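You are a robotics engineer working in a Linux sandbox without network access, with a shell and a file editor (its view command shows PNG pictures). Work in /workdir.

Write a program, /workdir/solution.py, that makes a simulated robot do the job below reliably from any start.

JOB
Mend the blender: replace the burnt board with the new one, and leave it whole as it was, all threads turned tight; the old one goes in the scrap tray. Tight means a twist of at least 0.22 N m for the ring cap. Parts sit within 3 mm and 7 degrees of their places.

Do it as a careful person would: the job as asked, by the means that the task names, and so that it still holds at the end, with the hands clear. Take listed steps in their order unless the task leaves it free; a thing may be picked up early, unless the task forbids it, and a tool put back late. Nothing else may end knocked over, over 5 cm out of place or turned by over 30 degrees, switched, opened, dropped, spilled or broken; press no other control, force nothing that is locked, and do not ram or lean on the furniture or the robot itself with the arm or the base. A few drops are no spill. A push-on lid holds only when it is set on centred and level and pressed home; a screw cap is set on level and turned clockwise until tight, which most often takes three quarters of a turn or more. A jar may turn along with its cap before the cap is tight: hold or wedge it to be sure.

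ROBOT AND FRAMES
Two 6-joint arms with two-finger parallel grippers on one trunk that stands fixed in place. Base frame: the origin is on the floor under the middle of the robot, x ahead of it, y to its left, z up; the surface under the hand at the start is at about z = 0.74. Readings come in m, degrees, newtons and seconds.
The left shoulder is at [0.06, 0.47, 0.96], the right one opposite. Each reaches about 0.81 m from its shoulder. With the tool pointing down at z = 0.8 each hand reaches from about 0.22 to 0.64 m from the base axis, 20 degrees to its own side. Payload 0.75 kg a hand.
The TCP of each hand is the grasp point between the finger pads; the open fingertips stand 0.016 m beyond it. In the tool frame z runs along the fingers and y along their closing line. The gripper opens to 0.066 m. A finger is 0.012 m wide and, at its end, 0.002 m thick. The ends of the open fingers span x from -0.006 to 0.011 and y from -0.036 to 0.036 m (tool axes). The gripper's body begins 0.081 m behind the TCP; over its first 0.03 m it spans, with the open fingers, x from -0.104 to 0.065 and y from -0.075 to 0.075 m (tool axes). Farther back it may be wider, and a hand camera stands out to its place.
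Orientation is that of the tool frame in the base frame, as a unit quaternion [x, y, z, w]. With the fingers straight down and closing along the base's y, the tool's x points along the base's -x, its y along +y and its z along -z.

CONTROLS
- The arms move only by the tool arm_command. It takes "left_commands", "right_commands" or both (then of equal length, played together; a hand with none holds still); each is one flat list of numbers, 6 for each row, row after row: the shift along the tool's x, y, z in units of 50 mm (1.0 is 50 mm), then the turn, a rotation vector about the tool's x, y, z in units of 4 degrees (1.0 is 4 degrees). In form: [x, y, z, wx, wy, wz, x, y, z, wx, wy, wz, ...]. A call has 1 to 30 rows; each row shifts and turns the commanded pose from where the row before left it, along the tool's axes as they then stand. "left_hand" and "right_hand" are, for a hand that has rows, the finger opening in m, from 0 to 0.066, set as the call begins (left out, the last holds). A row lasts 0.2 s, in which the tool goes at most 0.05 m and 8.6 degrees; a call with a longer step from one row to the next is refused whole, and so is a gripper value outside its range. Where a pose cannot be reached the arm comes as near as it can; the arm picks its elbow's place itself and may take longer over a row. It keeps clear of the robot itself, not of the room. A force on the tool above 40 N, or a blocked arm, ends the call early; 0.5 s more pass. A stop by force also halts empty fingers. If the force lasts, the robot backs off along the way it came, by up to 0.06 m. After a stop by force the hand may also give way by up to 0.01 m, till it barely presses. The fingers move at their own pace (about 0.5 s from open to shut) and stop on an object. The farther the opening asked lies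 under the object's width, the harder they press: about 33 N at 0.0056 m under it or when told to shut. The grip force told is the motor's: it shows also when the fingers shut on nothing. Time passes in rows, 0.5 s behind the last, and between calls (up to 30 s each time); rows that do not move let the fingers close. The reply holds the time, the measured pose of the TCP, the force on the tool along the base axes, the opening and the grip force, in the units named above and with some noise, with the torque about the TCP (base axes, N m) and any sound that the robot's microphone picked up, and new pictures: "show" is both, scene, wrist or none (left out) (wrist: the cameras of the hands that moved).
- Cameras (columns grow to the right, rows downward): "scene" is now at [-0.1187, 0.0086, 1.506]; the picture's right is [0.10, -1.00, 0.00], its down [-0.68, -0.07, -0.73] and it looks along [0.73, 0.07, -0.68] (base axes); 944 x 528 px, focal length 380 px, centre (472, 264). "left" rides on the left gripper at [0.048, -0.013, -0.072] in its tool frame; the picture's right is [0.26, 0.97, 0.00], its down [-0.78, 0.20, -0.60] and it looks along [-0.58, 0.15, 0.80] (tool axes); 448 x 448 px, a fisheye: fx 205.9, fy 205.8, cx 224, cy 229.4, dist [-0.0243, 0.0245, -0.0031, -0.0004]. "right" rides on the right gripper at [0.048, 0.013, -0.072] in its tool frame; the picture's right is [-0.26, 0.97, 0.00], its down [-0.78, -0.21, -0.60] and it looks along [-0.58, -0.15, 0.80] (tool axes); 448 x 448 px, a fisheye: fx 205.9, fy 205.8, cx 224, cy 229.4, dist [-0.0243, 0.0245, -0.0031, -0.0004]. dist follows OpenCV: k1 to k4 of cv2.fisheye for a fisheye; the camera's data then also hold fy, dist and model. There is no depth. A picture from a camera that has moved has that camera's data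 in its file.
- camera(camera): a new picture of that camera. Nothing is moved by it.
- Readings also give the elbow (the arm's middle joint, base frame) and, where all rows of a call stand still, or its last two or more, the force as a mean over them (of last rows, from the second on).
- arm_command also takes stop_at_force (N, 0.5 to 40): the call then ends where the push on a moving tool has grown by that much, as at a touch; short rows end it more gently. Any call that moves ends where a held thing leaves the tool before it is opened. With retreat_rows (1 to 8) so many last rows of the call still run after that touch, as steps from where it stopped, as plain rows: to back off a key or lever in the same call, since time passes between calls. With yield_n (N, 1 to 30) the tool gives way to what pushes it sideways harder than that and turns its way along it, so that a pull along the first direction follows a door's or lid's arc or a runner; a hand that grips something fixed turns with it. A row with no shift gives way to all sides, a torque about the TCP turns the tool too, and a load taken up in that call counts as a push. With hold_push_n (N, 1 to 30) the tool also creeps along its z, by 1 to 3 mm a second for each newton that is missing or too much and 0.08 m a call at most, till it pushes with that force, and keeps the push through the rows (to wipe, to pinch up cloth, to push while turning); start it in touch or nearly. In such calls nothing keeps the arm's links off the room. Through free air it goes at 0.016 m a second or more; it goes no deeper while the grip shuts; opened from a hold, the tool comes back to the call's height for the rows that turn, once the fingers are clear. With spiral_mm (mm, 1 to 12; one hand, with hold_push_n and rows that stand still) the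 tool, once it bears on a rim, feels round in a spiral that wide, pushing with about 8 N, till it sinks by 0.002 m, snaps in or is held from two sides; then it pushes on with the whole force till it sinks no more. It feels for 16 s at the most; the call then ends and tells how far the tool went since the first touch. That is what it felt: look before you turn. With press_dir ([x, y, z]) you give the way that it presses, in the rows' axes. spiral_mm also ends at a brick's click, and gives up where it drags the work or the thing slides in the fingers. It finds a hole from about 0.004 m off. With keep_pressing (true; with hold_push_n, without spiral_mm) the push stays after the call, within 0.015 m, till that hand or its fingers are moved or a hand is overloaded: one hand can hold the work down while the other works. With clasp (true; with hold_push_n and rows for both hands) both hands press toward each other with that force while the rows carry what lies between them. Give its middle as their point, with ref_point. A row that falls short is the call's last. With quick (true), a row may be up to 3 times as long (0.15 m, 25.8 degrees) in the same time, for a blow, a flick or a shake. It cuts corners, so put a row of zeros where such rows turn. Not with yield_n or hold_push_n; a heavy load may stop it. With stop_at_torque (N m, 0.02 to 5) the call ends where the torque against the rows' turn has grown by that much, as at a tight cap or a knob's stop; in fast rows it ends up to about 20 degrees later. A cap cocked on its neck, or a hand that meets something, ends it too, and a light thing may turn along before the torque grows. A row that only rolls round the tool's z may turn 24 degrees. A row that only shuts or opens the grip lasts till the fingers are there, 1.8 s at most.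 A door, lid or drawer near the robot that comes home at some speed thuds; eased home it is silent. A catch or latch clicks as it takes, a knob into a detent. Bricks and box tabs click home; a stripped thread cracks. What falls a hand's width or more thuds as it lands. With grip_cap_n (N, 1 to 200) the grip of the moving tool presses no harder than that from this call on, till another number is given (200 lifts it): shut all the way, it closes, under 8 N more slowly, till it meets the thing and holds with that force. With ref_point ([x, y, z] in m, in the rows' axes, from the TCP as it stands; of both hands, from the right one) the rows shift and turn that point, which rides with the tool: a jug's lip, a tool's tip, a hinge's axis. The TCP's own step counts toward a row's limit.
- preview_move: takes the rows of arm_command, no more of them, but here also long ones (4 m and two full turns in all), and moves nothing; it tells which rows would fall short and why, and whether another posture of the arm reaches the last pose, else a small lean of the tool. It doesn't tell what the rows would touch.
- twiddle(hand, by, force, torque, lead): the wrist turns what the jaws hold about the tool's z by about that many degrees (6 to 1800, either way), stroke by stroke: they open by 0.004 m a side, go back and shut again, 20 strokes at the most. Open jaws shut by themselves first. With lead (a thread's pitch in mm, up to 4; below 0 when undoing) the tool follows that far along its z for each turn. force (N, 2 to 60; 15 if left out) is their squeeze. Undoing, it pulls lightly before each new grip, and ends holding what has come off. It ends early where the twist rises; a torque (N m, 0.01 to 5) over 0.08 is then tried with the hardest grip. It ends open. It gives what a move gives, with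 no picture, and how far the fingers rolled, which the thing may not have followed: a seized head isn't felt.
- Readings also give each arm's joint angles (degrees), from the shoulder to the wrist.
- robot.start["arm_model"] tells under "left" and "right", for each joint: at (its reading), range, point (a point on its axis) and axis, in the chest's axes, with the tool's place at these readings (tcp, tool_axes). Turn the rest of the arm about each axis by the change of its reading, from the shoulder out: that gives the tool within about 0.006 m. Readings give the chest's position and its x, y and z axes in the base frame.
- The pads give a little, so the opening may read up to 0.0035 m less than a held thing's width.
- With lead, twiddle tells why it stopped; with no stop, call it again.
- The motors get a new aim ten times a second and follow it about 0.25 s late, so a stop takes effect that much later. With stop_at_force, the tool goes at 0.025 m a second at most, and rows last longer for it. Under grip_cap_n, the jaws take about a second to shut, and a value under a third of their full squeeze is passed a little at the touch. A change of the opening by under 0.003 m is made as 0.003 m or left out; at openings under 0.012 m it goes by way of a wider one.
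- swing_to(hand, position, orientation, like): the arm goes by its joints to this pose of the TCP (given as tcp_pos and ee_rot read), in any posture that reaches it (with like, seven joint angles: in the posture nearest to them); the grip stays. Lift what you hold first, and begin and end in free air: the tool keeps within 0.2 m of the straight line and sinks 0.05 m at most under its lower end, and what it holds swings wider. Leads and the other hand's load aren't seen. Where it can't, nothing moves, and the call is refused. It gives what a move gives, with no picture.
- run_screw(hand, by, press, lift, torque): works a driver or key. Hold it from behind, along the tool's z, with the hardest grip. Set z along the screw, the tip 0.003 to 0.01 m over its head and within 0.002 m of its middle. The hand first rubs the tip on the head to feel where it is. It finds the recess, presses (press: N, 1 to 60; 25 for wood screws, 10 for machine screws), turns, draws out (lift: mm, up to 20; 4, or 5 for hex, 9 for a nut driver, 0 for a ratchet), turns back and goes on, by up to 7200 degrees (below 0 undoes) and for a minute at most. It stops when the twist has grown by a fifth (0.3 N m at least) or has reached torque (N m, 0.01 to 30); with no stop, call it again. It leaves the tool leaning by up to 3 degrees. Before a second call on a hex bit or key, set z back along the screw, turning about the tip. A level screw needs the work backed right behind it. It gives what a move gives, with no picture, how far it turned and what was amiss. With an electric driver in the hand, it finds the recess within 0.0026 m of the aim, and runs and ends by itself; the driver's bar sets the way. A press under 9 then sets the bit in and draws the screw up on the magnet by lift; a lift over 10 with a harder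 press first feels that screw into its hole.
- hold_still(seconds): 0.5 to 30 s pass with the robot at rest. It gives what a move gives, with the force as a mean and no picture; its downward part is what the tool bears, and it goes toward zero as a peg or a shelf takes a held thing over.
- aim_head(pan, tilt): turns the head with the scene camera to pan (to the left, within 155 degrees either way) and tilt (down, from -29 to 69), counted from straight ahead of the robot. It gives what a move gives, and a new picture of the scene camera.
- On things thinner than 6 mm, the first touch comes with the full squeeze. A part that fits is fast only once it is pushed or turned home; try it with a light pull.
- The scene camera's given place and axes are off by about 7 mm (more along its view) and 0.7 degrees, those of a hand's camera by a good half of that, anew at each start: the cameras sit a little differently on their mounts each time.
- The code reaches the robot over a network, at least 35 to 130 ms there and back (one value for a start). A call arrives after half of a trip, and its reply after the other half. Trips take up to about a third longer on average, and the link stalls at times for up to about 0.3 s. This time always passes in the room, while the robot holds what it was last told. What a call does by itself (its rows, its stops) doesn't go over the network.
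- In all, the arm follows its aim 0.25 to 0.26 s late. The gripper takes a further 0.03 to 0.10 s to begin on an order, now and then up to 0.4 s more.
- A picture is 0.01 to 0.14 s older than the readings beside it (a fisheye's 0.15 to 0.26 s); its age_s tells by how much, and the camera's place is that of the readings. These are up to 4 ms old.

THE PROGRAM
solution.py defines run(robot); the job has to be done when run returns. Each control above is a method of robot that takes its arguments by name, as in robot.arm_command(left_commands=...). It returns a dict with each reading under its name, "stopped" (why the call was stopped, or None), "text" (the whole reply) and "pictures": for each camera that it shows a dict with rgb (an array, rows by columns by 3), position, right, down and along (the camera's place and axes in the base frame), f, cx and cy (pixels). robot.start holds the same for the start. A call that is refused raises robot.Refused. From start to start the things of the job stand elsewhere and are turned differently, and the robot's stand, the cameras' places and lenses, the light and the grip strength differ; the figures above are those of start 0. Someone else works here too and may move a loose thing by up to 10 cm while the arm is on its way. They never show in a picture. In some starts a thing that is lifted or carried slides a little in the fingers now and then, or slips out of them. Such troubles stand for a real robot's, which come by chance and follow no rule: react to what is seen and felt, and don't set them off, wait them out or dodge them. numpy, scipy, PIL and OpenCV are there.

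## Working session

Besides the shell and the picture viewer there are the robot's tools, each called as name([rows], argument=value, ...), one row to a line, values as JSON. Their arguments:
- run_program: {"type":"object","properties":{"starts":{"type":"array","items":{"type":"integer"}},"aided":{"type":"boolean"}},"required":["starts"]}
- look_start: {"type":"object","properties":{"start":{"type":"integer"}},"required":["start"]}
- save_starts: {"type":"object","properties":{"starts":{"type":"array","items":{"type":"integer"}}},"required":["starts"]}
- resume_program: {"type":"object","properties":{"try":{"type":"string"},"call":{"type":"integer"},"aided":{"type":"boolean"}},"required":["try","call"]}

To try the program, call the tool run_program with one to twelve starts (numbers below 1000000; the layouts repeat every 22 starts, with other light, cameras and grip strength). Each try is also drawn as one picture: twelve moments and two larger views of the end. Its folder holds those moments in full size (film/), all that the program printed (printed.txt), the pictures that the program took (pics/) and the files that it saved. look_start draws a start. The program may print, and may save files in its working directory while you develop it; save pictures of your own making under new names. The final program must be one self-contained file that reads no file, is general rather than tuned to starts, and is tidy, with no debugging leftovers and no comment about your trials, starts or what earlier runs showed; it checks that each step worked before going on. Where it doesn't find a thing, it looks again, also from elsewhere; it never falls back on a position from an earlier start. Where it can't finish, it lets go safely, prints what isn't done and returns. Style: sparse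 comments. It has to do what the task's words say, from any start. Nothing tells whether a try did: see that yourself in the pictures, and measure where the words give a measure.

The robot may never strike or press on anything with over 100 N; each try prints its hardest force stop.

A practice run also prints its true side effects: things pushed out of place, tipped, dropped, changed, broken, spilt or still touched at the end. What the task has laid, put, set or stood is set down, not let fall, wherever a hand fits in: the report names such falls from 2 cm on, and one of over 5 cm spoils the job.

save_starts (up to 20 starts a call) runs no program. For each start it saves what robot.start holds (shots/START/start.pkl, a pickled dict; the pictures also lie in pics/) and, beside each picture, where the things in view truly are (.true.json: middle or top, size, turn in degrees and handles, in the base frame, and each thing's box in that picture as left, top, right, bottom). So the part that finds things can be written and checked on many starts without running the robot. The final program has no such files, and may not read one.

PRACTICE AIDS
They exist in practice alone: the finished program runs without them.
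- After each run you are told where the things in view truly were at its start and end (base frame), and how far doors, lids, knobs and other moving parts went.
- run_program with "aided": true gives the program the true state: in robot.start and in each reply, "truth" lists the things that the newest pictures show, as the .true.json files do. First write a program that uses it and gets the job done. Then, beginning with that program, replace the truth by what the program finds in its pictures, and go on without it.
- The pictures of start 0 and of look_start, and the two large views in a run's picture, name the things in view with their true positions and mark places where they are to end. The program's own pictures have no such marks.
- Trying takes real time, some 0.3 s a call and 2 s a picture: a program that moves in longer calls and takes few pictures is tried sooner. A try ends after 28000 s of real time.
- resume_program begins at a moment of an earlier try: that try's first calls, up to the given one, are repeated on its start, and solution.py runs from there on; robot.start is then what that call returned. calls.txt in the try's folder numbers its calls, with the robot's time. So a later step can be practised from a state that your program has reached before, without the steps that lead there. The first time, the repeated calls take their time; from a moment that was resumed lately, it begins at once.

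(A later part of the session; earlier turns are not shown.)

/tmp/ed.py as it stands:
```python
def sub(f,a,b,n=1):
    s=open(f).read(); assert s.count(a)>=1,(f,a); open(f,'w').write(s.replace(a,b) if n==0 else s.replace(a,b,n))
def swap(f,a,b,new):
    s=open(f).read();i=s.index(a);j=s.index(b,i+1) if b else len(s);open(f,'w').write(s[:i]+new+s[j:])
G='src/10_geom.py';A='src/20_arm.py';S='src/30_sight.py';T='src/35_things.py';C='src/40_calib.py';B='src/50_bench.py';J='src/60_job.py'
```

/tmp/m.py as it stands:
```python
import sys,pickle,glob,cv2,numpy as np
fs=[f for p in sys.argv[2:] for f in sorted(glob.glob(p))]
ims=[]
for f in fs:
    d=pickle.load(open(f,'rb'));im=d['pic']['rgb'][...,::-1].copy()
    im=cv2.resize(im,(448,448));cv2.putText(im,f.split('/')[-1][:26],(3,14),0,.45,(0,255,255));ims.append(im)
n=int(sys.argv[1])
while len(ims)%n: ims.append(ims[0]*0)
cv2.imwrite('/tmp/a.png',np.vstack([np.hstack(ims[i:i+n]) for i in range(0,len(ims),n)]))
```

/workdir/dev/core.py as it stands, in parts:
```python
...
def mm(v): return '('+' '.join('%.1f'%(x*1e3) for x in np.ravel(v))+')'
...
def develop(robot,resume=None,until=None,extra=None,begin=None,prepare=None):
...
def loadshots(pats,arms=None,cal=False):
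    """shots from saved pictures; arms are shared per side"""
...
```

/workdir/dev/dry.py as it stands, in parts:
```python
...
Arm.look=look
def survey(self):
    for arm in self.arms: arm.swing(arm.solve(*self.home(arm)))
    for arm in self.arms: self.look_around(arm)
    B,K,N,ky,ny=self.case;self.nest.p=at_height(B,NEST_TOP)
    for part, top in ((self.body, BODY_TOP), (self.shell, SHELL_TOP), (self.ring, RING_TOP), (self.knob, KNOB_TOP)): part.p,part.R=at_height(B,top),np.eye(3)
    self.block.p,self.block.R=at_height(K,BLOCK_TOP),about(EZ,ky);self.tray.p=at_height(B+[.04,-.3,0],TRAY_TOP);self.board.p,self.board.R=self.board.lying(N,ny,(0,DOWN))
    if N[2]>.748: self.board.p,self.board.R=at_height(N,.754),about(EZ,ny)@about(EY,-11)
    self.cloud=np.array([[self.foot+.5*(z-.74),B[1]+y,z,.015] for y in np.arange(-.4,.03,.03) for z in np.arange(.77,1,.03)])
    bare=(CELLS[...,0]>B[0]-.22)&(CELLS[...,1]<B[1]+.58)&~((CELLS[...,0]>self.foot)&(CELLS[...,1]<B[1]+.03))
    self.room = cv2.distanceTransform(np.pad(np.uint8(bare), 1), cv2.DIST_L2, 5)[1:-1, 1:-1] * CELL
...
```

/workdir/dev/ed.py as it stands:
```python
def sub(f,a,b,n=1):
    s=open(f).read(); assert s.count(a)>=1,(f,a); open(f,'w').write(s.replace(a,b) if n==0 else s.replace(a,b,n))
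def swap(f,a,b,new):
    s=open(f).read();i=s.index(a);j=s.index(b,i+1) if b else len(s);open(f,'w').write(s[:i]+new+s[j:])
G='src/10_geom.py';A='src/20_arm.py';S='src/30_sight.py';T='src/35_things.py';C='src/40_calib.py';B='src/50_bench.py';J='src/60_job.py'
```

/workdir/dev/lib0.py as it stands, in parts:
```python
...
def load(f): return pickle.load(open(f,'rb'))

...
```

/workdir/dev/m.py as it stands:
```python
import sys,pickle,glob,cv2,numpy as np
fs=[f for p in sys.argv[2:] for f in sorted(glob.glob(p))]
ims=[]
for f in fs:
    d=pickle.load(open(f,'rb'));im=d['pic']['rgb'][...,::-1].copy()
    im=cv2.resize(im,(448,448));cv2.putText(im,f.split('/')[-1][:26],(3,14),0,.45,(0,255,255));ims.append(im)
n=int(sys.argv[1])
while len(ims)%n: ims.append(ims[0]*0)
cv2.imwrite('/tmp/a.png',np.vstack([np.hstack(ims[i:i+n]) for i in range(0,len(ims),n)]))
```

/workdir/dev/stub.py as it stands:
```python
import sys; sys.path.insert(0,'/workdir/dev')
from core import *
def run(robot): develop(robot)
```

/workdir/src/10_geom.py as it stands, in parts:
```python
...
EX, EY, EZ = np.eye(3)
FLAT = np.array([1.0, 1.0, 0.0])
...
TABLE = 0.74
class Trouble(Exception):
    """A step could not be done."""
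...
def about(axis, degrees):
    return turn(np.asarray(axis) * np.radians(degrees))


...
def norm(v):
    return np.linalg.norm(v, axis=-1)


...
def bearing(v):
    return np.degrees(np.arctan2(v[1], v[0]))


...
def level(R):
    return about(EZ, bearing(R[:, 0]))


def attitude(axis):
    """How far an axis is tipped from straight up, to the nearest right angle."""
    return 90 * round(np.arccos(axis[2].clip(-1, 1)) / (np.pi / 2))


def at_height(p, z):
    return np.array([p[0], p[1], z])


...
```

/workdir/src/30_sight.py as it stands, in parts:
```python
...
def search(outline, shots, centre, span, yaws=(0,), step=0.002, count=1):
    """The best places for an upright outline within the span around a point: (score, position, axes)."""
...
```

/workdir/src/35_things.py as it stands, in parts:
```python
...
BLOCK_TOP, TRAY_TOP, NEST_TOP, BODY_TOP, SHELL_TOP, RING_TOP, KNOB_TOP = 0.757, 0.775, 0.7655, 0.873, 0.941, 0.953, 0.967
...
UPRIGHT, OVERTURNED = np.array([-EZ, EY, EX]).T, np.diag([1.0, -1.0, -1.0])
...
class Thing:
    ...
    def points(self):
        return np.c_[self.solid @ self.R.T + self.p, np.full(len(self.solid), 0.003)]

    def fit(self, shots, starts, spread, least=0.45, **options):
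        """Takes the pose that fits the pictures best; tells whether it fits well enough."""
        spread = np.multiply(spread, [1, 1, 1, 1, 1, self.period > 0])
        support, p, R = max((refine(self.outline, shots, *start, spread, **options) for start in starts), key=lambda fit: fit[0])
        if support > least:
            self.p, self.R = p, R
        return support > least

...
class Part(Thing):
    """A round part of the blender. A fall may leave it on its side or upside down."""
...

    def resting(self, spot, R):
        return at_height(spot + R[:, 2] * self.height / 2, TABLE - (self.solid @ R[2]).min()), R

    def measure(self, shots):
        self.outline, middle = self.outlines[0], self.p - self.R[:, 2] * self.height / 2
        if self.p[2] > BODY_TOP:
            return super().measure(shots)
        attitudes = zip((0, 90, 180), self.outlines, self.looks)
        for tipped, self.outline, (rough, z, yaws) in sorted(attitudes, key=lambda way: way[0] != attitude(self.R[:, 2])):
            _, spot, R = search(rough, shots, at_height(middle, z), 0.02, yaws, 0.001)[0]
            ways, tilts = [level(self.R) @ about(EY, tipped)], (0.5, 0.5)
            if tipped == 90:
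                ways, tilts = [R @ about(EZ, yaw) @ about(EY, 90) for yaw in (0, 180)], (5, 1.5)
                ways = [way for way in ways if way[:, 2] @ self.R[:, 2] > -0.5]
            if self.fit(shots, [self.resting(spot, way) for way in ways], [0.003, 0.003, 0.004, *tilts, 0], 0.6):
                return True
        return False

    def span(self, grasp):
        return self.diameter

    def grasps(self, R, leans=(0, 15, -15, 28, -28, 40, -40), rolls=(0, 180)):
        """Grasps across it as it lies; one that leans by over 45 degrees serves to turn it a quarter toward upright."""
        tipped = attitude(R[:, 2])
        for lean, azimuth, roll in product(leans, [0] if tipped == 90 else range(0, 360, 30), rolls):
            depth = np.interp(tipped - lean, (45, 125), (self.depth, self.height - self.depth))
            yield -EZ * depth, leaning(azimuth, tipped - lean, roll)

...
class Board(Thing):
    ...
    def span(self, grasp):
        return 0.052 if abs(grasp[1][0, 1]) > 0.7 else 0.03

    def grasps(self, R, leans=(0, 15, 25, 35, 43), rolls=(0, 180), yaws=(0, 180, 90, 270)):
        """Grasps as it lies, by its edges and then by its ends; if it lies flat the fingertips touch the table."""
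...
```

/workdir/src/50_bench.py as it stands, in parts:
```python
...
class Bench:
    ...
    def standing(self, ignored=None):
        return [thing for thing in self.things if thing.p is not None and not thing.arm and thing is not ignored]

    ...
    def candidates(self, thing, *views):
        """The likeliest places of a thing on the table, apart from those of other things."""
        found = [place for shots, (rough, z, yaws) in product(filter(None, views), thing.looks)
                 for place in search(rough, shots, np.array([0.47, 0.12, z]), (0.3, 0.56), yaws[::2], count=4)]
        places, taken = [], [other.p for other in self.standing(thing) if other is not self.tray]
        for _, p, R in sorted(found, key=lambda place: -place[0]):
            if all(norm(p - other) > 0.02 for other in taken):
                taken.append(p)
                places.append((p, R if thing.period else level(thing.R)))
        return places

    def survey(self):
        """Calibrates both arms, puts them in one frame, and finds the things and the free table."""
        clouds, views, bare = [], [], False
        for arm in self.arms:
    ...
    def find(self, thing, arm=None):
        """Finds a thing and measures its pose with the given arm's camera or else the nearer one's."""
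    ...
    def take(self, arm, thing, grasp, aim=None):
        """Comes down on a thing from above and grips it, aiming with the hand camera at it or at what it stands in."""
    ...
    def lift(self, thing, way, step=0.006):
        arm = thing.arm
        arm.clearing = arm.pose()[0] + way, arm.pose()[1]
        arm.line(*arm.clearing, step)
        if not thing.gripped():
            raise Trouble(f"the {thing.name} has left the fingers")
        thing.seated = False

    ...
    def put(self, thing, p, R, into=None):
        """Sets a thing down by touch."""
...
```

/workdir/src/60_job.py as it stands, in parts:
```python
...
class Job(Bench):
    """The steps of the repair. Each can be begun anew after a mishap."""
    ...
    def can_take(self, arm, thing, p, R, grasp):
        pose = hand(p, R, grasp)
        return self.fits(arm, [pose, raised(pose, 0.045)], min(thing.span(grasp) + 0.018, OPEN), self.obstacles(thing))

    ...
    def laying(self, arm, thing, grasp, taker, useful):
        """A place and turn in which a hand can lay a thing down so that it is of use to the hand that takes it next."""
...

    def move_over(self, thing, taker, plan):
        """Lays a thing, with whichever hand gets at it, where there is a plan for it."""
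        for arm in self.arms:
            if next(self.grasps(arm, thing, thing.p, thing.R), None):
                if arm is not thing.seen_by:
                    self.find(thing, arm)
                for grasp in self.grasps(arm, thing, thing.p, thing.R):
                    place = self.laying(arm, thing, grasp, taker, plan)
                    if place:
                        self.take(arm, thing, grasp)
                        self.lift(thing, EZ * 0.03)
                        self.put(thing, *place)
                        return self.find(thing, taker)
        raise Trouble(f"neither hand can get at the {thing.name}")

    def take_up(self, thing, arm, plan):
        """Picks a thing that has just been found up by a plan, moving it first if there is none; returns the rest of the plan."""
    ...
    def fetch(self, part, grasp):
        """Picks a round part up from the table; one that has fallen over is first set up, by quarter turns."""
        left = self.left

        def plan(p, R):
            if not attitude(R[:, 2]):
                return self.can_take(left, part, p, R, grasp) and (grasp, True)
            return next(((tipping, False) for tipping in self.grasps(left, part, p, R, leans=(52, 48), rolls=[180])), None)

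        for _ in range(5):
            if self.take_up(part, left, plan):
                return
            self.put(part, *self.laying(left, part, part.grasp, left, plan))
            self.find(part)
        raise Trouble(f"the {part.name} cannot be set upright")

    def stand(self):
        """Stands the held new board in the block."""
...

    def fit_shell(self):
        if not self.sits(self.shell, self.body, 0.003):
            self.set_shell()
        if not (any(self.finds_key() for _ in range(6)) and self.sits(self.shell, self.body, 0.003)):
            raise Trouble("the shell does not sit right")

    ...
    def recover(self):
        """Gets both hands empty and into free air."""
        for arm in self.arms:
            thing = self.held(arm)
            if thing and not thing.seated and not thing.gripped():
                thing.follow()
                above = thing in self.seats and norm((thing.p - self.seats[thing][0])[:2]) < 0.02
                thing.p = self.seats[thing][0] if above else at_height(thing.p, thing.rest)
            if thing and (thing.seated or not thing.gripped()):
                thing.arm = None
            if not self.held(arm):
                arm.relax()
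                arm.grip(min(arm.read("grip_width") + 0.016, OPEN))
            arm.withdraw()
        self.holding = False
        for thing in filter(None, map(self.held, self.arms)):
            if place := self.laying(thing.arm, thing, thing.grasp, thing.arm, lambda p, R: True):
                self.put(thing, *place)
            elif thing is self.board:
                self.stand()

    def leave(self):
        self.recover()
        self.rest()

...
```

resume_program(try="067_start6", call=855, aided=true)

```text
start 6: the program ran to its end; ended at 4450 s after 1532 calls; force stops 0; side effects: none; picture: runs/070_start6/film.png
truly, at the start (base frame, m): new board middle [0.481, 0.225, 0.744], turned 4.0 degrees; handle shell middle [0.42, 0.12, 0.903], turned -90.0 degrees; ring cap middle [0.42, 0.12, 0.947], turned -90.0 degrees; top knob middle [0.42, 0.12, 0.96], turned -90.0 degrees; scrap tray top [0.46, -0.18, 0.744], turned -90.0 degrees; blender body middle [0.42, 0.12, 0.854], turned -90.0 degrees; scrap tray middle [0.46, -0.18, 0.757], turned -90.0 degrees; board block middle [0.48, 0.32, 0.748], turned -90.0 degrees
truly, at the end (base frame, m): handle shell middle [0.42, 0.12, 0.903], turned -93.0 degrees; ring cap middle [0.42, 0.12, 0.947], turned -25.0 degrees; top knob middle [0.42, 0.12, 0.96], turned -2.0 degrees; burnt board middle [0.462, -0.179, 0.749], turned 126.0 degrees; scrap tray top [0.46, -0.18, 0.744], turned -90.0 degrees; board block middle [0.48, 0.32, 0.748], turned -92.0 degrees
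fit_ring: the ring cap does not get tight
fit_ring: Value after * must be an iterable, not NoneType
fit_ring: Value after * must be an iterable, not NoneType
fit_knob: Value after * must be an iterable, not NoneType
fit_knob: Value after * must be an iterable, not NoneType
DONE 4450.4 2387 78
```

```bash
cd /workdir && grep -v "line ->\|pic \|grip ->\|wind ->\|travel\|check_hold\|^ *lower (\|^find\|^ *inspect [a-z]\|^ *glance [a-z]\|let_go\|^  File\|^    [a-z~^]*[^e]*$" runs/070_start6/log.txt | awk '/CHECKPOINT fit_ring/{p=1} p' | cut -c1-190 | sed -n '14,150p'
```

```text
  lower -> (-4.2)
seat -> None ring cap (420.9 118.7 989.5)[yaw -44.5 z [-0.3 -0.  89.7]] TRUE [0.421, 0.118, 0.947] yaw 21.0 tilt 180 z [0.941, 0.953] grasp (1.0 -0.3 -3.3)
    refine 0.90 moved (-0.0 -1.0 -4.6) [-0.1 -0.   0. ]
  inspect -> True ring cap (418.8 118.4 952.0)[yaw -44.4 z [ 0.  -0.1 89.9]] TRUE [0.42, 0.12, 0.947] yaw 21.0 tilt 180 z [0.941, 0.953]
take ring cap (418.8 118.4 952.0)[yaw -44.4 z [ 0.  0. 90.]] TRUE [0.42, 0.12, 0.947] yaw 21.0 tilt 180 z [0.941, 0.953]
    refine 0.95 moved (0.4 0.0 0.1) [-0.   0.1 -0. ]
  glance -> None ring cap (419.2 118.4 952.1)[yaw -44.4 z [-0.1 -0.  89.9]] TRUE [0.42, 0.12, 0.947] yaw 21.0 tilt 180 z [0.941, 0.953]
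  lower -> (-1.1)
take -> None ring cap (419.2 118.4 952.1)[yaw -44.4 z [-0.1 -0.  89.9]] TRUE [0.42, 0.12, 0.947] yaw 20.0 tilt 180 z [0.941, 0.953]
    refine 0.90 moved (-0.0 -0.4 -0.5) [-0.1 -0.   0. ]
  inspect -> True ring cap (419.2 118.1 952.1)[yaw -44.4 z [-0.1 -0.2 89.8]] TRUE [0.42, 0.119, 0.947] yaw 77.0 tilt 180 z [0.941, 0.953]
take ring cap (419.2 118.1 952.1)[yaw -44.4 z [ 0.  0. 90.]] TRUE [0.42, 0.119, 0.947] yaw 77.0 tilt 180 z [0.941, 0.953]
    refine 0.96 moved (0.2 0.2 0.1) [-0.   0.1 -0. ]
  glance -> None ring cap (419.4 118.2 952.2)[yaw -44.4 z [-0.1 -0.  89.9]] TRUE [0.42, 0.119, 0.947] yaw 77.0 tilt 180 z [0.941, 0.953]
  lower -> (0.7)
take -> None ring cap (419.4 118.2 952.2)[yaw -44.4 z [-0.1 -0.  89.9]] TRUE [0.421, 0.12, 0.948] yaw 77.0 tilt 180 z [0.942, 0.954]
pull_off ring cap grasp (0.5 -0.0 -4.4)
  pull 98.9392578125 14.289257812499999
pull_off -> True ring cap (419.4 118.2 956.6)[yaw -44.4 z [-0.1 -0.  89.9]] TRUE [0.42, 0.12, 0.98] yaw -104.0 tilt 180 z [0.974, 0.986] grasp (0.5 -0.0 -4.4)
put ring cap grasp (0.5 -0.0 -4.4)
    refine 1.00 moved (0.0 0.2 -3.9) [-0.1  0.3  0. ]
    refine 0.36 moved (-4.5 -0.3 0.9) [ 0.  -0.3 -0. ]
    refine 0.68 moved (1.7 -0.1 -1.4) [-0.   0.2  0. ]
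    refine 1.00 moved (0.2 0.3 -0.2) [-0.1  0.1  0. ]
  lower -> (-0.9)
put -> None ring cap (400.0 490.0 752.0)[yaw 3.4 z [ 0.  0. 90.]] 
Traceback (most recent call last):
core.Trouble: the ring cap does not get tight

    refine 1.00 moved (0.1 -0.3 -1.3) [ 0.1  0.  -0. ]
  inspect -> True ring cap (401.1 489.7 738.7)[yaw -176.6 z [  0.   -0.1 -89.9]] 
take ring cap (401.1 489.7 738.7)[yaw -176.6 z [  0.   -0.1 -89.9]] 
    refine 0.94 moved (-0.5 0.1 0.9) [-0.3  0.1  0. ]
  glance -> None ring cap (400.6 489.8 739.6)[yaw -176.6 z [  0.1   0.2 -89.8]] 
  lower -> (0.2)
take -> None ring cap (400.6 489.8 739.6)[yaw -176.6 z [  0.1   0.2 -89.8]] TRUE [0.4, 0.491, 0.746] yaw -57.0 tilt 180 z [0.74, 0.752]
Traceback (most recent call last):
TypeError: Value after * must be an iterable, not NoneType

put ring cap grasp (0.3 0.8 -9.0)
    refine 0.57 moved (1.2 1.1 0.4) [-0.  -0.1 -0. ]
    refine 0.47 moved (1.4 0.7 0.6) [-0.  -0.2 -0. ]
    refine 0.52 moved (-0.1 1.5 -0.2) [ 0.   0.1 -0. ]
    refine 0.57 moved (0.8 -2.8 0.7) [ 0.  -0.2 -0. ]
  lower -> (0.4)
put -> None ring cap (309.0 424.1 765.4)[yaw 170.0 z [-29.4 -60.6   0. ]] TRUE [0.308, 0.432, 0.765] yaw 17.0 tilt 90 z [0.74, 0.79]
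    refine 0.79 moved (-2.1 -3.1 -2.7) [-2.1 -0.2  0. ]
  inspect -> True ring cap (307.7 425.0 763.0)[yaw -99.9 z [-89.8  -0.    0.2]] TRUE [0.308, 0.432, 0.765] yaw 17.0 tilt 90 z [0.74, 0.79]
take ring cap (307.7 425.0 763.0)[yaw -99.9 z [-89.8  -0.    0.2]] TRUE [0.308, 0.432, 0.765] yaw 17.0 tilt 90 z [0.74, 0.79]
    refine 0.86 moved (0.3 0.1 1.1) [ 0.2 -0.2  0. ]
  glance -> None ring cap (307.9 425.2 764.0)[yaw -100.1 z [-89.6  -0.    0.4]] TRUE [0.308, 0.432, 0.765] yaw 17.0 tilt 90 z [0.74, 0.79]
  lower -> (-0.3)
take -> None ring cap (307.9 425.2 764.0)[yaw -100.1 z [-89.6  -0.    0.4]] TRUE [0.309, 0.432, 0.765] yaw 170.0 tilt 90 z [0.74, 0.791]
put ring cap grasp (0.1 -0.2 -5.8)
    refine 1.00 moved (0.6 -0.4 0.4) [0.1 0.  0. ]
    refine 0.69 moved (-0.1 -1.3 1.7) [-0.1 -0.  -0. ]
    refine 0.97 moved (0.5 -0.2 -3.4) [ 0.1 -0.1  0. ]
    refine 0.05 moved (0.1 0.9 -2.1) [ 0. -0. -0.]
  lower -> (-1.7)
put -> None ring cap (309.0 424.1 765.7)[yaw -100.0 z [-90.   0.   0.]] TRUE [0.309, 0.431, 0.765] yaw 101.0 tilt 90 z [0.74, 0.79]
    refine 0.78 moved (-2.1 -4.0 -2.5) [-2.3 -0.1 -0. ]
  inspect -> True ring cap (308.7 424.2 763.2)[yaw -99.7 z [-89.9  -0.    0.1]] TRUE [0.309, 0.431, 0.765] yaw 101.0 tilt 90 z [0.74, 0.79]
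take ring cap (308.7 424.2 763.2)[yaw -99.7 z [-89.9  -0.    0.1]] TRUE [0.309, 0.431, 0.765] yaw 101.0 tilt 90 z [0.74, 0.79]
    refine 0.89 moved (0.1 0.6 2.2) [-0.   0.1 -0. ]
  glance -> None ring cap (308.8 424.7 765.4)[yaw -99.7 z [-89.9  -0.    0.1]] TRUE [0.309, 0.431, 0.765] yaw 101.0 tilt 90 z [0.74, 0.79]
  lower -> (-1.3)
take -> None ring cap (308.8 424.7 765.4)[yaw -99.7 z [-89.9  -0.    0.1]] TRUE [0.309, 0.431, 0.765] yaw -174.0 tilt 90 z [0.74, 0.79]
Traceback (most recent call last):
TypeError: Value after * must be an iterable, not NoneType

    refine 0.12 moved (-3.3 2.0 -3.5) [-6.6  0.3 -0. ]
    refine 0.14 moved (-0.5 0.1 -0.5) [ 0. -0.  0.]
    refine 0.09 moved (-0.5 -0.9 2.3) [-0.  0. -0.]
  inspect -> False ring cap (308.8 424.7 765.4)[yaw -99.7 z [-89.9  -0.    0.1]] TRUE [0.32, 0.472, 0.746] yaw 82.0 tilt 0 z [0.74, 0.752]
  search [('0.68', '(320.0 470.0 752.0)', 0), ('0.30', '(486.0 328.0 752.0)', 0), ('0.22', '(428.0 -232.0 752.0)', 0), ('0.22', '(456.0 -228.0 752.0)', 0)]
  search [('0.44', '(408.0 -272.0 765.7)', 0), ('0.43', '(408.0 -244.0 765.7)', 0), ('0.42', '(408.0 -216.0 765.7)', 0), ('0.42', '(408.0 -186.0 765.7)', 0)]
  search [('0.67', '(320.0 470.0 752.0)', 0), ('0.28', '(486.0 330.0 752.0)', 0), ('0.25', '(458.0 -228.0 752.0)', 0), ('0.25', '(498.0 -414.0 752.0)', 0)]
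    refine 0.98 moved (-0.1 0.2 -1.8) [0. 0. 0.]
  inspect -> True ring cap (320.9 471.2 750.2)[yaw -101.8 z [-0.  0. 90.]] TRUE [0.32, 0.472, 0.746] yaw 82.0 tilt 0 z [0.74, 0.752]
take ring cap (320.9 471.2 750.2)[yaw 0.3 z [ 0.  0. 90.]] TRUE [0.32, 0.472, 0.746] yaw 82.0 tilt 0 z [0.74, 0.752]
    refine 0.98 moved (0.0 0.3 0.3) [-0.   0.1  0. ]
  glance -> None ring cap (320.9 471.5 750.5)[yaw 0.3 z [-0.1 -0.  89.9]] TRUE [0.32, 0.472, 0.746] yaw 82.0 tilt 0 z [0.74, 0.752]
  lower -> (-0.3)
take -> None ring cap (320.9 471.5 750.5)[yaw 0.3 z [-0.1 -0.  89.9]] TRUE [0.321, 0.473, 0.746] yaw 82.0 tilt 0 z [0.74, 0.752]
  refine 0.86 moved (0.7 -0.2 0.8) [-0.   0.1 -0. ]
  refine 0.83 moved (-2.1 2.6 0.7) [-0.  0.  0.]
  refine 0.27 moved (0.5 -1.4 0.3) [-0.  -0.1 -0. ]
  refine 0.74 moved (-0.3 0.8 5.8) [-0.1 -0.3 -0. ]
seat ring cap grasp (-1.3 -0.4 -4.3)
  lower -> (-0.3)
seat -> None ring cap (419.6 118.7 990.6)[yaw -44.5 z [ 0.4  0.1 89.6]] TRUE [0.421, 0.119, 0.951] yaw 38.0 tilt 0 z [0.945, 0.957] grasp (-1.3 -0.4 -4.3)
    refine 0.92 moved (-0.0 0.2 -0.2) [-0.   0.1  0. ]
  inspect -> True ring cap (418.8 118.7 956.3)[yaw -44.4 z [-0.1 -0.  89.9]] TRUE [0.42, 0.12, 0.951] yaw 38.0 tilt 0 z [0.945, 0.957]
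take ring cap (418.8 118.7 956.3)[yaw -44.4 z [ 0.  0. 90.]] TRUE [0.42, 0.12, 0.951] yaw 38.0 tilt 0 z [0.945, 0.957]
    refine 0.98 moved (0.5 0.2 0.0) [-0.1  0.1 -0. ]
  glance -> None ring cap (419.3 118.9 956.3)[yaw -44.4 z [-0.1 -0.1 89.9]] TRUE [0.42, 0.12, 0.951] yaw 38.0 tilt 0 z [0.945, 0.957]
  lower -> (-0.3)
take -> None ring cap (419.3 118.9 956.3)[yaw -44.4 z [-0.1 -0.1 89.9]] TRUE [0.42, 0.12, 0.951] yaw 38.0 tilt 0 z [0.945, 0.957]
    refine 0.88 moved (-0.8 -0.9 -0.9) [-0.1 -0.   0. ]
  inspect -> True ring cap (418.5 119.0 951.7)[yaw -44.4 z [-0.1 -0.2 89.8]] TRUE [0.42, 0.12, 0.947] yaw -25.0 tilt 0 z [0.941, 0.953]
sits ring cap (-0.4 0.6 -0.9)
== CHECKPOINT fit_knob call 2194 t 4075.2 real 804 cpu 22
    refine 0.11 moved (-0.2 -0.6 1.1) [0. 0. 0.]
    refine 0.71 moved (-0.4 0.4 -0.1) [ 0.3 -0.  -0. ]
    refine 0.69 moved (-0.5 0.4 -0.2) [0.3 0.  0. ]
  inspect -> True knob (460.6 530.9 758.7)[yaw 89.7 z [-90.   0.   0.]] TRUE [0.46, 0.526, 0.759] yaw 0.0 tilt 90 z [0.732, 0.785]
take knob (460.6 530.9 758.7)[yaw 89.7 z [-90.   0.   0.]] TRUE [0.46, 0.526, 0.759] yaw 0.0 tilt 90 z [0.732, 0.785]
    refine 0.64 moved (0.6 0.1 1.2) [-0. -0. -0.]
  glance -> None knob (461.2 531.0 759.9)[yaw 89.7 z [-89.9   0.    0.1]] TRUE [0.46, 0.526, 0.759] yaw 0.0 tilt 90 z [0.732, 0.785]
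  lower -> (0.2)
take -> None knob (461.2 531.0 759.9)[yaw 89.7 z [-89.9   0.    0.1]] TRUE [0.461, 0.526, 0.76] yaw 0.0 tilt 90 z [0.733, 0.786]
put knob grasp (-0.8 -0.4 -4.2)
    refine 0.43 moved (0.1 0.9 0.0) [-0. -0. -0.]
    refine 0.00 moved (0.0 0.0 0.0) [0. 0. 0.]
    refine 0.00 moved (0.0 0.0 0.0) [0. 0. 0.]
    refine 0.43 moved (-0.2 1.3 0.2) [-0.  0.  0.]
  lower -> (0.1)
put -> None knob (310.0 430.0 753.0)[yaw -100.3 z [ 0.  0. 90.]] TRUE [0.31, 0.432, 0.746] yaw 117.0 tilt 180 z [0.74, 0.753]
    refine 0.29 moved (0.8 1.3 -1.3) [-0.1  0.1  0. ]
    refine 0.16 moved (-2.4 0.4 4.3) [-1.2  0.2 -0. ]
    refine 0.16 moved (-2.2 0.7 4.4) [-1.9 -0.  -0. ]
    refine 0.98 moved (-0.3 -0.1 -1.7) [0.1 0.  0. ]
  inspect -> True knob (309.7 430.9 738.3)[yaw 79.7 z [  0.   -0.1 -89.9]] TRUE [0.31, 0.432, 0.746] yaw 117.0 tilt 180 z [0.74, 0.753]
take knob (309.7 430.9 738.3)[yaw 79.7 z [  0.   -0.1 -89.9]] TRUE [0.31, 0.432, 0.746] yaw 117.0 tilt 180 z [0.74, 0.753]
    refine 1.00 moved (0.5 -1.4 0.5) [-0.  -0.1  0. ]
  glance -> None knob (310.2 429.5 738.8)[yaw 79.7 z [ -0.1  -0.  -89.9]] TRUE [0.31, 0.432, 0.746] yaw 117.0 tilt 180 z [0.74, 0.753]
  lower -> (0.1)
take -> None knob (310.2 429.5 738.8)[yaw 79.7 z [ -0.1  -0.  -89.9]] TRUE [0.31, 0.432, 0.747] yaw 117.0 tilt 180 z [0.74, 0.753]
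Traceback (most recent call last):
```

```bash
cd /workdir && python - <<'E'
import sys; sys.path.insert(0,'dev')
from ed import *
sub(T,'[0] if tipped == 90 else range(0, 360, 30)','[bearing(-R[2])] if tipped == 90 else range(0, 360, 30)')
sub(T,'''[0.003, 0.003, 0.004, *tilts, 0], 0.6):
''','''[0.003, 0.003, 0.004, *tilts, 0], 0.6):
                self.p = self.resting(self.p, self.R)[0] - self.R[:, 2] * FLAT * self.height / 2 if tipped else self.p
''')
swap(J,'            if not attitude(R[:, 2]):','        raise Trouble(f"the {part.name} cannot be set','''            if not attitude(R[:, 2]):
                return self.can_take(left, part, p, R, grasp) and (grasp, True)
            tipping = self.grasps(left, part, p, R, leans=[54 if attitude(R[:, 2]) == 90 else 48], rolls=[180])
            return next(zip(tipping, [False]), None)

        for _ in range(5):
            if self.take_up(part, left, plan):
                return
            self.lay(part, plan)
            self.find(part)
''')
sub(J,'''    def move_over(''','''    def lay(self, thing, useful=lambda p, R: True):
        """Puts a held thing down near the hand that holds it."""
        place = self.laying(thing.arm, thing, thing.grasp, thing.arm, useful)
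        if place:
            self.put(thing, *place)
        elif thing is self.board:
            self.stand()
        else:
            raise Trouble(f"there is no room for the {thing.name}")

    def move_over(''')
swap(J,'            if place := self.laying','    def leave','''            self.lay(thing)

''')
E
cat > /tmp/t3.py <<'E'
import sys; sys.path.insert(0,'/workdir/dev')
import core
from core import *
job=pickle.load(open('runs/067_start6/ck_flipped.pkl','rb'))[1];fresh=Job(type('R',(),dict(start=pickle.load(open('/workdir/shots/0/start.pkl','rb')))))
for pat,true in (('runs/067_start6/p*lookaround*.pkl',{'knob':(460,526),'ring':(430,430),'shell':(408,580)}),('runs/066_start11/p*lookaround*.pkl',{'shell':(485,496)})):
  shots=loadshots(pat,cal=True)
  if '066' in pat: shots=[s for s in shots if int(s.name.split('/p')[1][:3])>123 and s.arm.side=='left'][:12]
  for n in true:
    part=getattr(fresh,n);print(n,true[n],len(shots))
    for rough,z,yaws in part.looks:
        t=time.time();print('   ',[('%.2f'%s,mm(p[:2])) for s,p,R in search(rough,shots,np.array([.47,.12,z]),(.3,.56),yaws[::2],count=4)],'%.1fs'%(time.time()-t))
E
python /tmp/t3.py
```

```text
knob (460, 526) 12
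    [('0.23', '(408.0 -282.0)'), ('0.21', '(406.0 -106.0)'), ('0.20', '(502.0 -102.0)'), ('0.19', '(514.0 -284.0)')] 0.5s
    [('0.50', '(398.0 -246.0)'), ('0.47', '(516.0 -244.0)'), ('0.46', '(460.0 526.0)'), ('0.46', '(398.0 -230.0)')] 0.3s
    [('0.37', '(464.0 530.0)'), ('0.32', '(438.0 424.0)'), ('0.32', '(406.0 -284.0)'), ('0.30', '(516.0 -288.0)')] 0.2s
ring (430, 430) 12
    [('0.77', '(432.0 430.0)'), ('0.50', '(480.0 330.0)'), ('0.41', '(480.0 300.0)'), ('0.34', '(432.0 154.0)')] 0.4s
    [('0.60', '(398.0 -244.0)'), ('0.55', '(398.0 -216.0)'), ('0.55', '(520.0 -248.0)'), ('0.52', '(520.0 -220.0)')] 0.3s
    [('0.76', '(432.0 430.0)'), ('0.51', '(480.0 332.0)'), ('0.49', '(480.0 302.0)'), ('0.36', '(416.0 -146.0)')] 0.2s
shell (408, 580) 12
    [('0.20', '(410.0 -186.0)'), ('0.18', '(482.0 -182.0)'), ('0.15', '(422.0 560.0)'), ('0.15', '(406.0 -54.0)')] 0.4s
    [('0.65', '(408.0 582.0)'), ('0.39', '(420.0 -116.0)'), ('0.35', '(430.0 -250.0)'), ('0.33', '(486.0 -248.0)')] 0.4s
    [('0.34', '(414.0 550.0)'), ('0.30', '(414.0 -68.0)'), ('0.28', '(646.0 -178.0)'), ('0.27', '(412.0 -176.0)')] 0.2s
shell (485, 496) 12
    [('0.25', '(490.0 -128.0)'), ('0.21', '(550.0 -136.0)'), ('0.16', '(518.0 -134.0)'), ('0.15', '(550.0 -16.0)')] 0.4s
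    [('0.48', '(484.0 490.0)'), ('0.38', '(478.0 -60.0)'), ('0.38', '(554.0 -194.0)'), ('0.37', '(552.0 -52.0)')] 0.4s
    [('0.35', '(710.0 -22.0)'), ('0.32', '(488.0 -126.0)'), ('0.31', '(548.0 -130.0)'), ('0.30', '(706.0 10.0)')] 0.2s
```

```bash
cd /workdir && python - <<'E'
import sys; sys.path.insert(0,'dev')
from ed import *
swap(B,'        found = [place for shots, (rough','    def survey(','''        found = [place for shots, (rough, z, yaws) in product(filter(None, views), thing.looks)
                 for place in search(rough, shots, np.array([0.47, 0.12, z]), (0.3, 0.56), yaws[::2], count=8)]
        places, taken = [], [other.p for other in self.standing(thing) if other is not self.tray]
        if isinstance(thing, Part):
            taken += [point[:3] for other in self.standing(thing) for point in other.points()]
        for _, p, R in sorted(found, key=lambda place: -place[0]):
            if (norm((np.reshape(taken, (-1, 3)) - p) * FLAT) > 0.018).all():
                taken.append(p)
                places.append((p, R if thing.period else level(thing.R)))
        return places

''')
swap(T,'    def resting(self','    def span(self','''    def resting(self, spot, R):
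        """Its pose on the table with its middle over a spot."""
        return at_height(spot + R[:, 2] * self.height / 2, TABLE - (self.solid @ R[2]).min()), R

    def middle(self):
        return self.p - self.R[:, 2] * self.height / 2

    def measure(self, shots):
        """Tries it upright, on its side and upside down, beginning with the way it was left."""
        self.outline = self.outlines[0]
        if self.p[2] > BODY_TOP:
            return super().measure(shots)
        attitudes = zip((0, 90, 180), self.outlines, self.looks)
        for tipped, self.outline, (rough, z, yaws) in sorted(attitudes, key=lambda way: way[0] != attitude(self.R[:, 2])):
            _, spot, R = search(rough, shots, at_height(self.middle(), z), 0.02, yaws, 0.001)[0]
            ways, tilts = [level(self.R) @ about(EY, tipped)], (0.5, 0.5)
            if tipped == 90:
                ways, tilts = [R @ about(EZ, yaw) @ about(EY, 90) for yaw in (0, 180)], (5, 1.5)
                ways = [way for way in ways if way[:, 2] @ self.R[:, 2] > -0.5]
            if self.fit(shots, [self.resting(spot, way) for way in ways], [0.003, 0.003, 0.004, *tilts, 0], 0.6):
                if tipped:
                    self.p = self.resting(self.middle(), self.R)[0]
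                return True
        return False

''')
E
cat > solution.py <<'E'
import sys; sys.path.insert(0,'/workdir/dev')
from core import *
def prepare(job,robot):
    for part in(job.knob,job.ring,job.shell):
        part.p=at_height(part.p+[.02,.02,0],part.rest);part.R=np.eye(3)
    # turn the shell upside down by taking the wrong end for its top
    s=job.shell;job.find(s);s.p,s.R=s.resting(s.middle(),about(EZ,180)@s.R)
    job.ring.p,job.ring.R=job.ring.resting(job.ring.p,OVERTURNED)
def run(robot): develop(robot,resume=('067_start6','flipped'),begin='fit_shell',prepare=prepare)
E
```

```text
(no output)
```

resume_program(try="067_start6", call=855, aided=true)

```text
start 6: the program ran to its end; ended at 3321 s after 877 calls; force stops 0; side effects: none; picture: runs/071_start6/film.png
truly, at the start (base frame, m): new board middle [0.481, 0.225, 0.744], turned 4.0 degrees; handle shell middle [0.42, 0.12, 0.903], turned -90.0 degrees; ring cap middle [0.42, 0.12, 0.947], turned -90.0 degrees; top knob middle [0.42, 0.12, 0.96], turned -90.0 degrees; scrap tray top [0.46, -0.18, 0.744], turned -90.0 degrees; blender body middle [0.42, 0.12, 0.854], turned -90.0 degrees; scrap tray middle [0.46, -0.18, 0.757], turned -90.0 degrees; board block middle [0.48, 0.32, 0.748], turned -90.0 degrees
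truly, at the end (base frame, m): handle shell middle [0.42, 0.119, 0.903], turned -89.0 degrees; ring cap middle [0.42, 0.12, 0.947], turned -156.0 degrees; top knob middle [0.42, 0.12, 0.96], turned 99.0 degrees; burnt board middle [0.462, -0.179, 0.749], turned 126.0 degrees; scrap tray top [0.46, -0.18, 0.744], turned -90.0 degrees; board block middle [0.48, 0.32, 0.748], turned -92.0 degrees
DONE 3320.6 1732 69
```

```bash
cd /workdir && grep "refine\|inspect ->\|CHECK\|sits\|put ->\|!!" runs/071_start6/log.txt | awk '/refine/{r=r" "$2; next} /inspect/{print r; } {print; r=""}' | cut -c1-170; python dev/m.py 4 'runs/071_start6/p00[4-9]*.pkl' 'runs/071_start6/p01[0-3]*.pkl'
```

```text
 0.10 0.90 0.61
  inspect -> True shell (370.8 580.4 766.4)[yaw 179.3 z [-88.5   0.1  -1.5]] 
== CHECKPOINT fit_shell call 863 t 1757.1 real 5 cpu 1
 0.56 0.05 0.16
  inspect -> False shell (445.7 579.4 766.4)[yaw -0.7 z [-88.5   0.1  -1.5]] 
 0.07 0.58 0.71
  inspect -> True shell (370.6 580.2 766.4)[yaw 179.6 z [-88.3  -0.   -1.7]] 
sits shell (-47.9 461.7 -173.4)
put -> None shell (316.5 393.1 766.4)[yaw -80.0 z [-90.  -0.   0.]] 
 0.69
  inspect -> True shell (318.0 392.1 766.4)[yaw -79.6 z [-89.   0.  -1.]] 
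put -> None shell (310.0 430.0 815.0)[yaw -99.9 z [ 0.  0. 90.]] 
 0.99
  inspect -> True shell (309.4 430.6 812.5)[yaw -99.9 z [-0.   0.1 89.9]] 
 0.86 0.63 0.40 0.27 0.24 0.55 0.24 0.35 0.59 0.57 0.23 0.29 0.57 0.65 0.35 0.33 0.65 0.66
  inspect -> True shell (412.3 117.8 941.8)[yaw -44.5 z [ 0.1  0.2 89.8]] 
 0.69 0.69
  inspect -> True shell (412.4 118.0 941.5)[yaw -15.0 z [ 0.5  0.2 89.5]] 
 0.69 0.67
  inspect -> True shell (412.3 118.7 941.1)[yaw -15.0 z [ 0.5  0.1 89.5]] 
 0.68 0.85
  inspect -> True shell (418.3 117.8 939.3)[yaw -14.9 z [ 0.4  0.  89.6]] 
sits shell (-0.1 -0.6 -0.5)
== CHECKPOINT fit_ring call 1184 t 2305.2 real 171 cpu 7
 0.97
  inspect -> True ring cap (431.1 429.1 740.1)[yaw 180.0 z [  0.1  -0.1 -89.9]] 
put -> None ring cap (311.0 424.1 765.4)[yaw -170.0 z [ 29.7 -60.3   0. ]] TRUE [0.31, 0.432, 0.766] yaw -169.0 tilt 90 z [0.741, 0.791]
 0.85
  inspect -> True ring cap (312.1 424.7 765.7)[yaw -78.8 z [-89.6  -0.   -0.4]] TRUE [0.31, 0.432, 0.766] yaw -169.0 tilt 90 z [0.741, 0.791]
put -> None ring cap (310.0 430.0 752.0)[yaw -101.4 z [ 0.  0. 90.]] TRUE [0.308, 0.431, 0.746] yaw -101.0 tilt 0 z [0.74, 0.752]
 0.97
  inspect -> True ring cap (308.7 430.1 750.8)[yaw -101.4 z [-0.1 -0.2 89.8]] TRUE [0.308, 0.431, 0.746] yaw -101.0 tilt 0 z [0.74, 0.752]
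 0.88 0.88 0.88 0.53 0.67 0.89
  inspect -> True ring cap (419.0 118.9 955.8)[yaw -44.4 z [-0.  -0.1 89.9]] TRUE [0.42, 0.12, 0.951] yaw -44.0 tilt 0 z [0.945, 0.957]
 0.98 0.88
  inspect -> True ring cap (418.5 118.5 951.9)[yaw -44.4 z [-0.1 -0.2 89.8]] TRUE [0.42, 0.12, 0.947] yaw -156.0 tilt 0 z [0.941, 0.953]
sits ring cap (0.2 0.7 -0.7)
== CHECKPOINT fit_knob call 1539 t 2942.6 real 417 cpu 12
 0.27 0.74 0.74
  inspect -> True knob (460.5 531.0 758.8)[yaw 89.4 z [-89.9   0.    0.1]] TRUE [0.46, 0.526, 0.759] yaw 0.0 tilt 90 z [0.732, 0.785]
put -> None knob (310.0 430.0 753.0)[yaw -99.9 z [ 0.  0. 90.]] TRUE [0.312, 0.432, 0.746] yaw 117.0 tilt 180 z [0.74, 0.753]
 0.23 0.18 0.18 1.00
  inspect -> True knob (311.5 430.8 740.0)[yaw 80.1 z [  0.   -0.1 -89.9]] TRUE [0.312, 0.432, 0.746] yaw 117.0 tilt 180 z [0.74, 0.753]
put -> None knob (311.1 436.4 758.8)[yaw 80.0 z [89.9 -0.1  0. ]] TRUE [0.31, 0.431, 0.759] yaw 169.0 tilt 90 z [0.732, 0.785]
 0.57 0.14 0.28
  inspect -> False knob (311.1 436.4 758.8)[yaw 80.0 z [89.9 -0.1  0. ]] TRUE [0.31, 0.431, 0.759] yaw 169.0 tilt 90 z [0.732, 0.785]
 0.18 0.89 0.89
  inspect -> True knob (311.8 435.9 758.9)[yaw 79.2 z [-89.8  -0.    0.2]] TRUE [0.31, 0.431, 0.759] yaw 169.0 tilt 90 z [0.732, 0.785]
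put -> None knob (310.0 430.0 753.0)[yaw -99.7 z [ 0.  0. 90.]] TRUE [0.31, 0.431, 0.746] yaw 43.0 tilt 0 z [0.74, 0.753]
 0.96
  inspect -> True knob (310.1 430.4 752.2)[yaw -99.7 z [-0. -0. 90.]] TRUE [0.31, 0.431, 0.746] yaw 43.0 tilt 0 z [0.74, 0.753]
 0.84 0.89 0.87 0.52 0.21 0.88
  inspect -> True knob (417.8 118.3 967.1)[yaw -44.4 z [ 0. -0. 90.]] TRUE [0.42, 0.12, 0.961] yaw 99.0 tilt 0 z [0.955, 0.968]
!! heard: snap
 0.90
  inspect -> True knob (417.8 118.5 966.3)[yaw -44.5 z [ 0. -0. 90.]] TRUE [0.42, 0.12, 0.96] yaw 99.0 tilt 0 z [0.954, 0.967]
sits knob (-0.7 -0.0 0.5)
== CHECKPOINT rest call 1729 t 3311.3 real 528 cpu 17
```

```bash
cd /workdir && python - <<'E'
import sys; sys.path.insert(0,'dev')
from ed import *
swap(T,'            ways, tilts = [level(self.R)','                if tipped:','''            ways, tilts, least = [level(self.R) @ about(EY, tipped)], (0.5, 0.5), 0.6
            if tipped == 90:
                ways, tilts, least = [R @ about(EZ, yaw) @ about(EY, 90) for yaw in (0, 180)], (5, 1.5), 0.5
                ways = [way for way in ways if way[:, 2] @ self.R[:, 2] > -0.5]
            if self.fit(shots, [self.resting(spot, way) for way in ways], [0.003, 0.003, 0.004, *tilts, 0], least):
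''')
E
cat > solution.py <<'E'
import sys; sys.path.insert(0,'/workdir/dev')
from core import *
def prepare(job,robot):
    for part in(job.knob,job.ring,job.shell):
        part.p=at_height(part.p+[.02,.02,0],part.rest);part.R=np.eye(3)
    s=job.shell;job.find(s);s.p,s.R=s.resting(s.middle(),about(EZ,180)@s.R)
    g=next(job.grasps(job.left,s,s.p,s.R,leans=[54],rolls=[180]));Job.glance,keep=lambda *a:0,Job.glance
    job.take(job.left,s,g);job.lift(s,EZ*.04);job.lay(s);Job.glance=keep
    s.p=s.p+[.05,.06,0]
def run(robot): develop(robot,resume=('067_start6','flipped'),begin='fit_shell',until='fit_ring',prepare=prepare)
E
```

```text
(no output)
```

resume_program(try="067_start6", call=855, aided=true)

```text
start 6: the program crashed; ended at 1757 s after 8 calls; force stops 0; side effects: none; picture: runs/072_start6/film.png
truly, at the start (base frame, m): new board middle [0.481, 0.225, 0.744], turned 4.0 degrees; handle shell middle [0.42, 0.12, 0.903], turned -90.0 degrees; ring cap middle [0.42, 0.12, 0.947], turned -90.0 degrees; top knob middle [0.42, 0.12, 0.96], turned -90.0 degrees; scrap tray top [0.46, -0.18, 0.744], turned -90.0 degrees; blender body middle [0.42, 0.12, 0.854], turned -90.0 degrees; scrap tray middle [0.46, -0.18, 0.757], turned -90.0 degrees; board block middle [0.48, 0.32, 0.748], turned -90.0 degrees
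truly, at the end (base frame, m): 
Traceback (most recent call last):
  File "solution.py", line 10, in run
    def run(robot): develop(robot,resume=('067_start6','flipped'),begin='fit_shell',until='fit_ring',prepare=prepare)
                    ~~~~~~~^^^^^^^^^^^^^^^^^^^^^^^^^^^^^^^^^^^^^^^^^^^^^^^^^^^^^^^^^^^^^^^^^^^^^^^^^^^^^^^^^^^^^^^^^^
  File "/workdir/dev/core.py", line 99, in develop
    if prepare: prepare(job,robot)
                ~~~~~~~^^^^^^^^^^^
  File "solution.py", line 7, in prepare
    g=next(job.grasps(job.left,s,s.p,s.R,leans=[54],rolls=[180]));Job.glance,keep=lambda *a:0,Job.glance
StopIteration
```

```bash
cd /workdir && grep "refine\|inspect ->\|CHECK\|sits\|put ->\|!!\|search" runs/072_start6/log.txt | awk '/refine/{r=r" "$2; next} /inspect/{print r; } {print; r=""}' | cut -c1-170
```

```text
    search [('0.11', '(390.0 581.0 815.0)', 0)]
    search [('0.39', '(407.0 582.0 768.0)', 174)]
 0.90 0.61
  inspect -> True shell (370.8 580.4 766.4)[yaw 179.3 z [-88.5   0.1  -1.5]] 
```

```bash
cd /workdir && cat > solution.py <<'E'
import sys; sys.path.insert(0,'/workdir/dev')
from core import *
def prepare(job,robot):
    for part in(job.knob,job.ring,job.shell):
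        part.p=at_height(part.p+[.02,.02,0],part.rest);part.R=np.eye(3)
    s=job.shell;job.find(s);s.p,s.R=s.resting(s.middle(),about(EZ,180)@s.R)
    keep=Job.glance,Part.measure;Job.glance,Part.measure=lambda *a:0,lambda *a:True
    job.take_up(s,job.left,lambda p,R:next(zip(job.grasps(job.left,s,p,R,leans=[54],rolls=[180]),[0]),None));job.lay(s);Job.glance,Part.measure=keep
    s.p=s.p+[.05,.06,0]
def run(robot): develop(robot,resume=('067_start6','flipped'),begin='fit_shell',until='fit_ring',prepare=prepare)
E
```

```text
(no output)
```

resume_program(try="067_start6", call=855, aided=true)

```text
start 6: the program ran to its end; ended at 2237 s after 284 calls; force stops 0; side effects: none; picture: runs/073_start6/film.png
truly, at the start (base frame, m): new board middle [0.481, 0.225, 0.744], turned 4.0 degrees; handle shell middle [0.42, 0.12, 0.903], turned -90.0 degrees; ring cap middle [0.42, 0.12, 0.947], turned -90.0 degrees; top knob middle [0.42, 0.12, 0.96], turned -90.0 degrees; scrap tray top [0.46, -0.18, 0.744], turned -90.0 degrees; blender body middle [0.42, 0.12, 0.854], turned -90.0 degrees; scrap tray middle [0.46, -0.18, 0.757], turned -90.0 degrees; board block middle [0.48, 0.32, 0.748], turned -90.0 degrees
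truly, at the end (base frame, m): 
DONE 2236.9 1139 31
```

```bash
cd /workdir && grep "refine\|inspect ->\|CHECK\|sits\|put ->\|!!\|search" runs/073_start6/log.txt | awk '/refine/{r=r" "$2; next} /inspect/{print r; } {print; r=""}' | cut -c1-170
```

```text
    search [('0.10', '(383.0 591.0 815.0)', 0)]
    search [('0.39', '(407.0 582.0 768.0)', 174)]
 0.93 0.60
  inspect -> True shell (370.6 580.3 766.4)[yaw 179.3 z [-88.5   0.1  -1.5]] 
put -> None shell (316.5 393.1 766.4)[yaw -80.0 z [-89.9   0.1   0. ]] 

  inspect -> True shell (316.5 393.1 766.4)[yaw -80.0 z [-89.9   0.1   0. ]] 
put -> None shell (310.0 430.0 815.0)[yaw -99.5 z [ 0.  0. 90.]] 
== CHECKPOINT fit_shell call 932 t 1879.1 real 38 cpu 2
    search [('0.02', '(370.0 480.0 815.0)', 0)]
    search [('0.05', '(378.0 470.0 768.0)', 150)]
    search [('0.04', '(380.0 470.0 815.0)', 0)]
 0.06
  inspect -> False shell (360.0 490.0 815.0)[yaw -99.5 z [ 0.  0. 90.]] 
  search [('0.27', '(312.0 430.0 815.0)', 0), ('0.26', '(400.0 -70.0 815.0)', 0), ('0.19', '(396.0 264.0 815.0)', 0), ('0.18', '(392.0 -42.0 815.0)', 0), ('0.16', '(394.0
  search [('0.44', '(304.0 418.0 768.0)', 96), ('0.35', '(414.0 154.0 768.0)', 96), ('0.33', '(536.0 -438.0 768.0)', 96), ('0.33', '(418.0 -274.0 768.0)', 96), ('0.29', '
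  search [('0.59', '(308.0 426.0 815.0)', 0), ('0.40', '(396.0 252.0 815.0)', 0), ('0.32', '(410.0 -66.0 815.0)', 0), ('0.32', '(486.0 -208.0 815.0)', 0), ('0.29', '(406.
    search [('0.23', '(310.0 430.0 815.0)', 0)]
    search [('0.28', '(308.0 425.0 768.0)', 126)]
    search [('0.65', '(309.0 426.0 815.0)', 0)]
 0.95
  inspect -> True shell (309.0 425.8 740.0)[yaw 80.5 z [ -0.    0.1 -89.9]] 
sits shell (-109.5 307.4 -199.8)
put -> None shell (333.5 393.1 766.4)[yaw -100.0 z [-89.5  -0.5   0. ]] 
    search [('0.36', '(336.0 422.0 768.0)', 78)]
 0.57
  inspect -> True shell (328.8 391.3 766.4)[yaw -101.7 z [-89.9   0.   -0.1]] 
put -> None shell (310.0 430.0 815.0)[yaw -99.4 z [ 0.  0. 90.]] 
    search [('0.40', '(309.0 432.0 815.0)', 0)]
 0.98
  inspect -> True shell (308.6 431.6 812.6)[yaw -99.4 z [-0.  0. 90.]] 
    search [('0.21', '(412.4 119.5 939.8)', 0)]
 0.64
  inspect -> True shell (412.1 119.5 941.0)[yaw -44.5 z [ 0.1  0.1 89.8]] 
    search [('0.27', '(418.4 117.5 937.8)', 0)]
 0.83
  inspect -> True shell (418.3 118.6 939.2)[yaw -14.9 z [ 0.3  0.  89.7]] 
sits shell (-0.1 0.1 -0.6)
== CHECKPOINT fit_ring call 1139 t 2236.9 real 136 cpu 7
```

```bash
cd /workdir && cp dev/stub.py solution.py
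```

```text
(no output)
```

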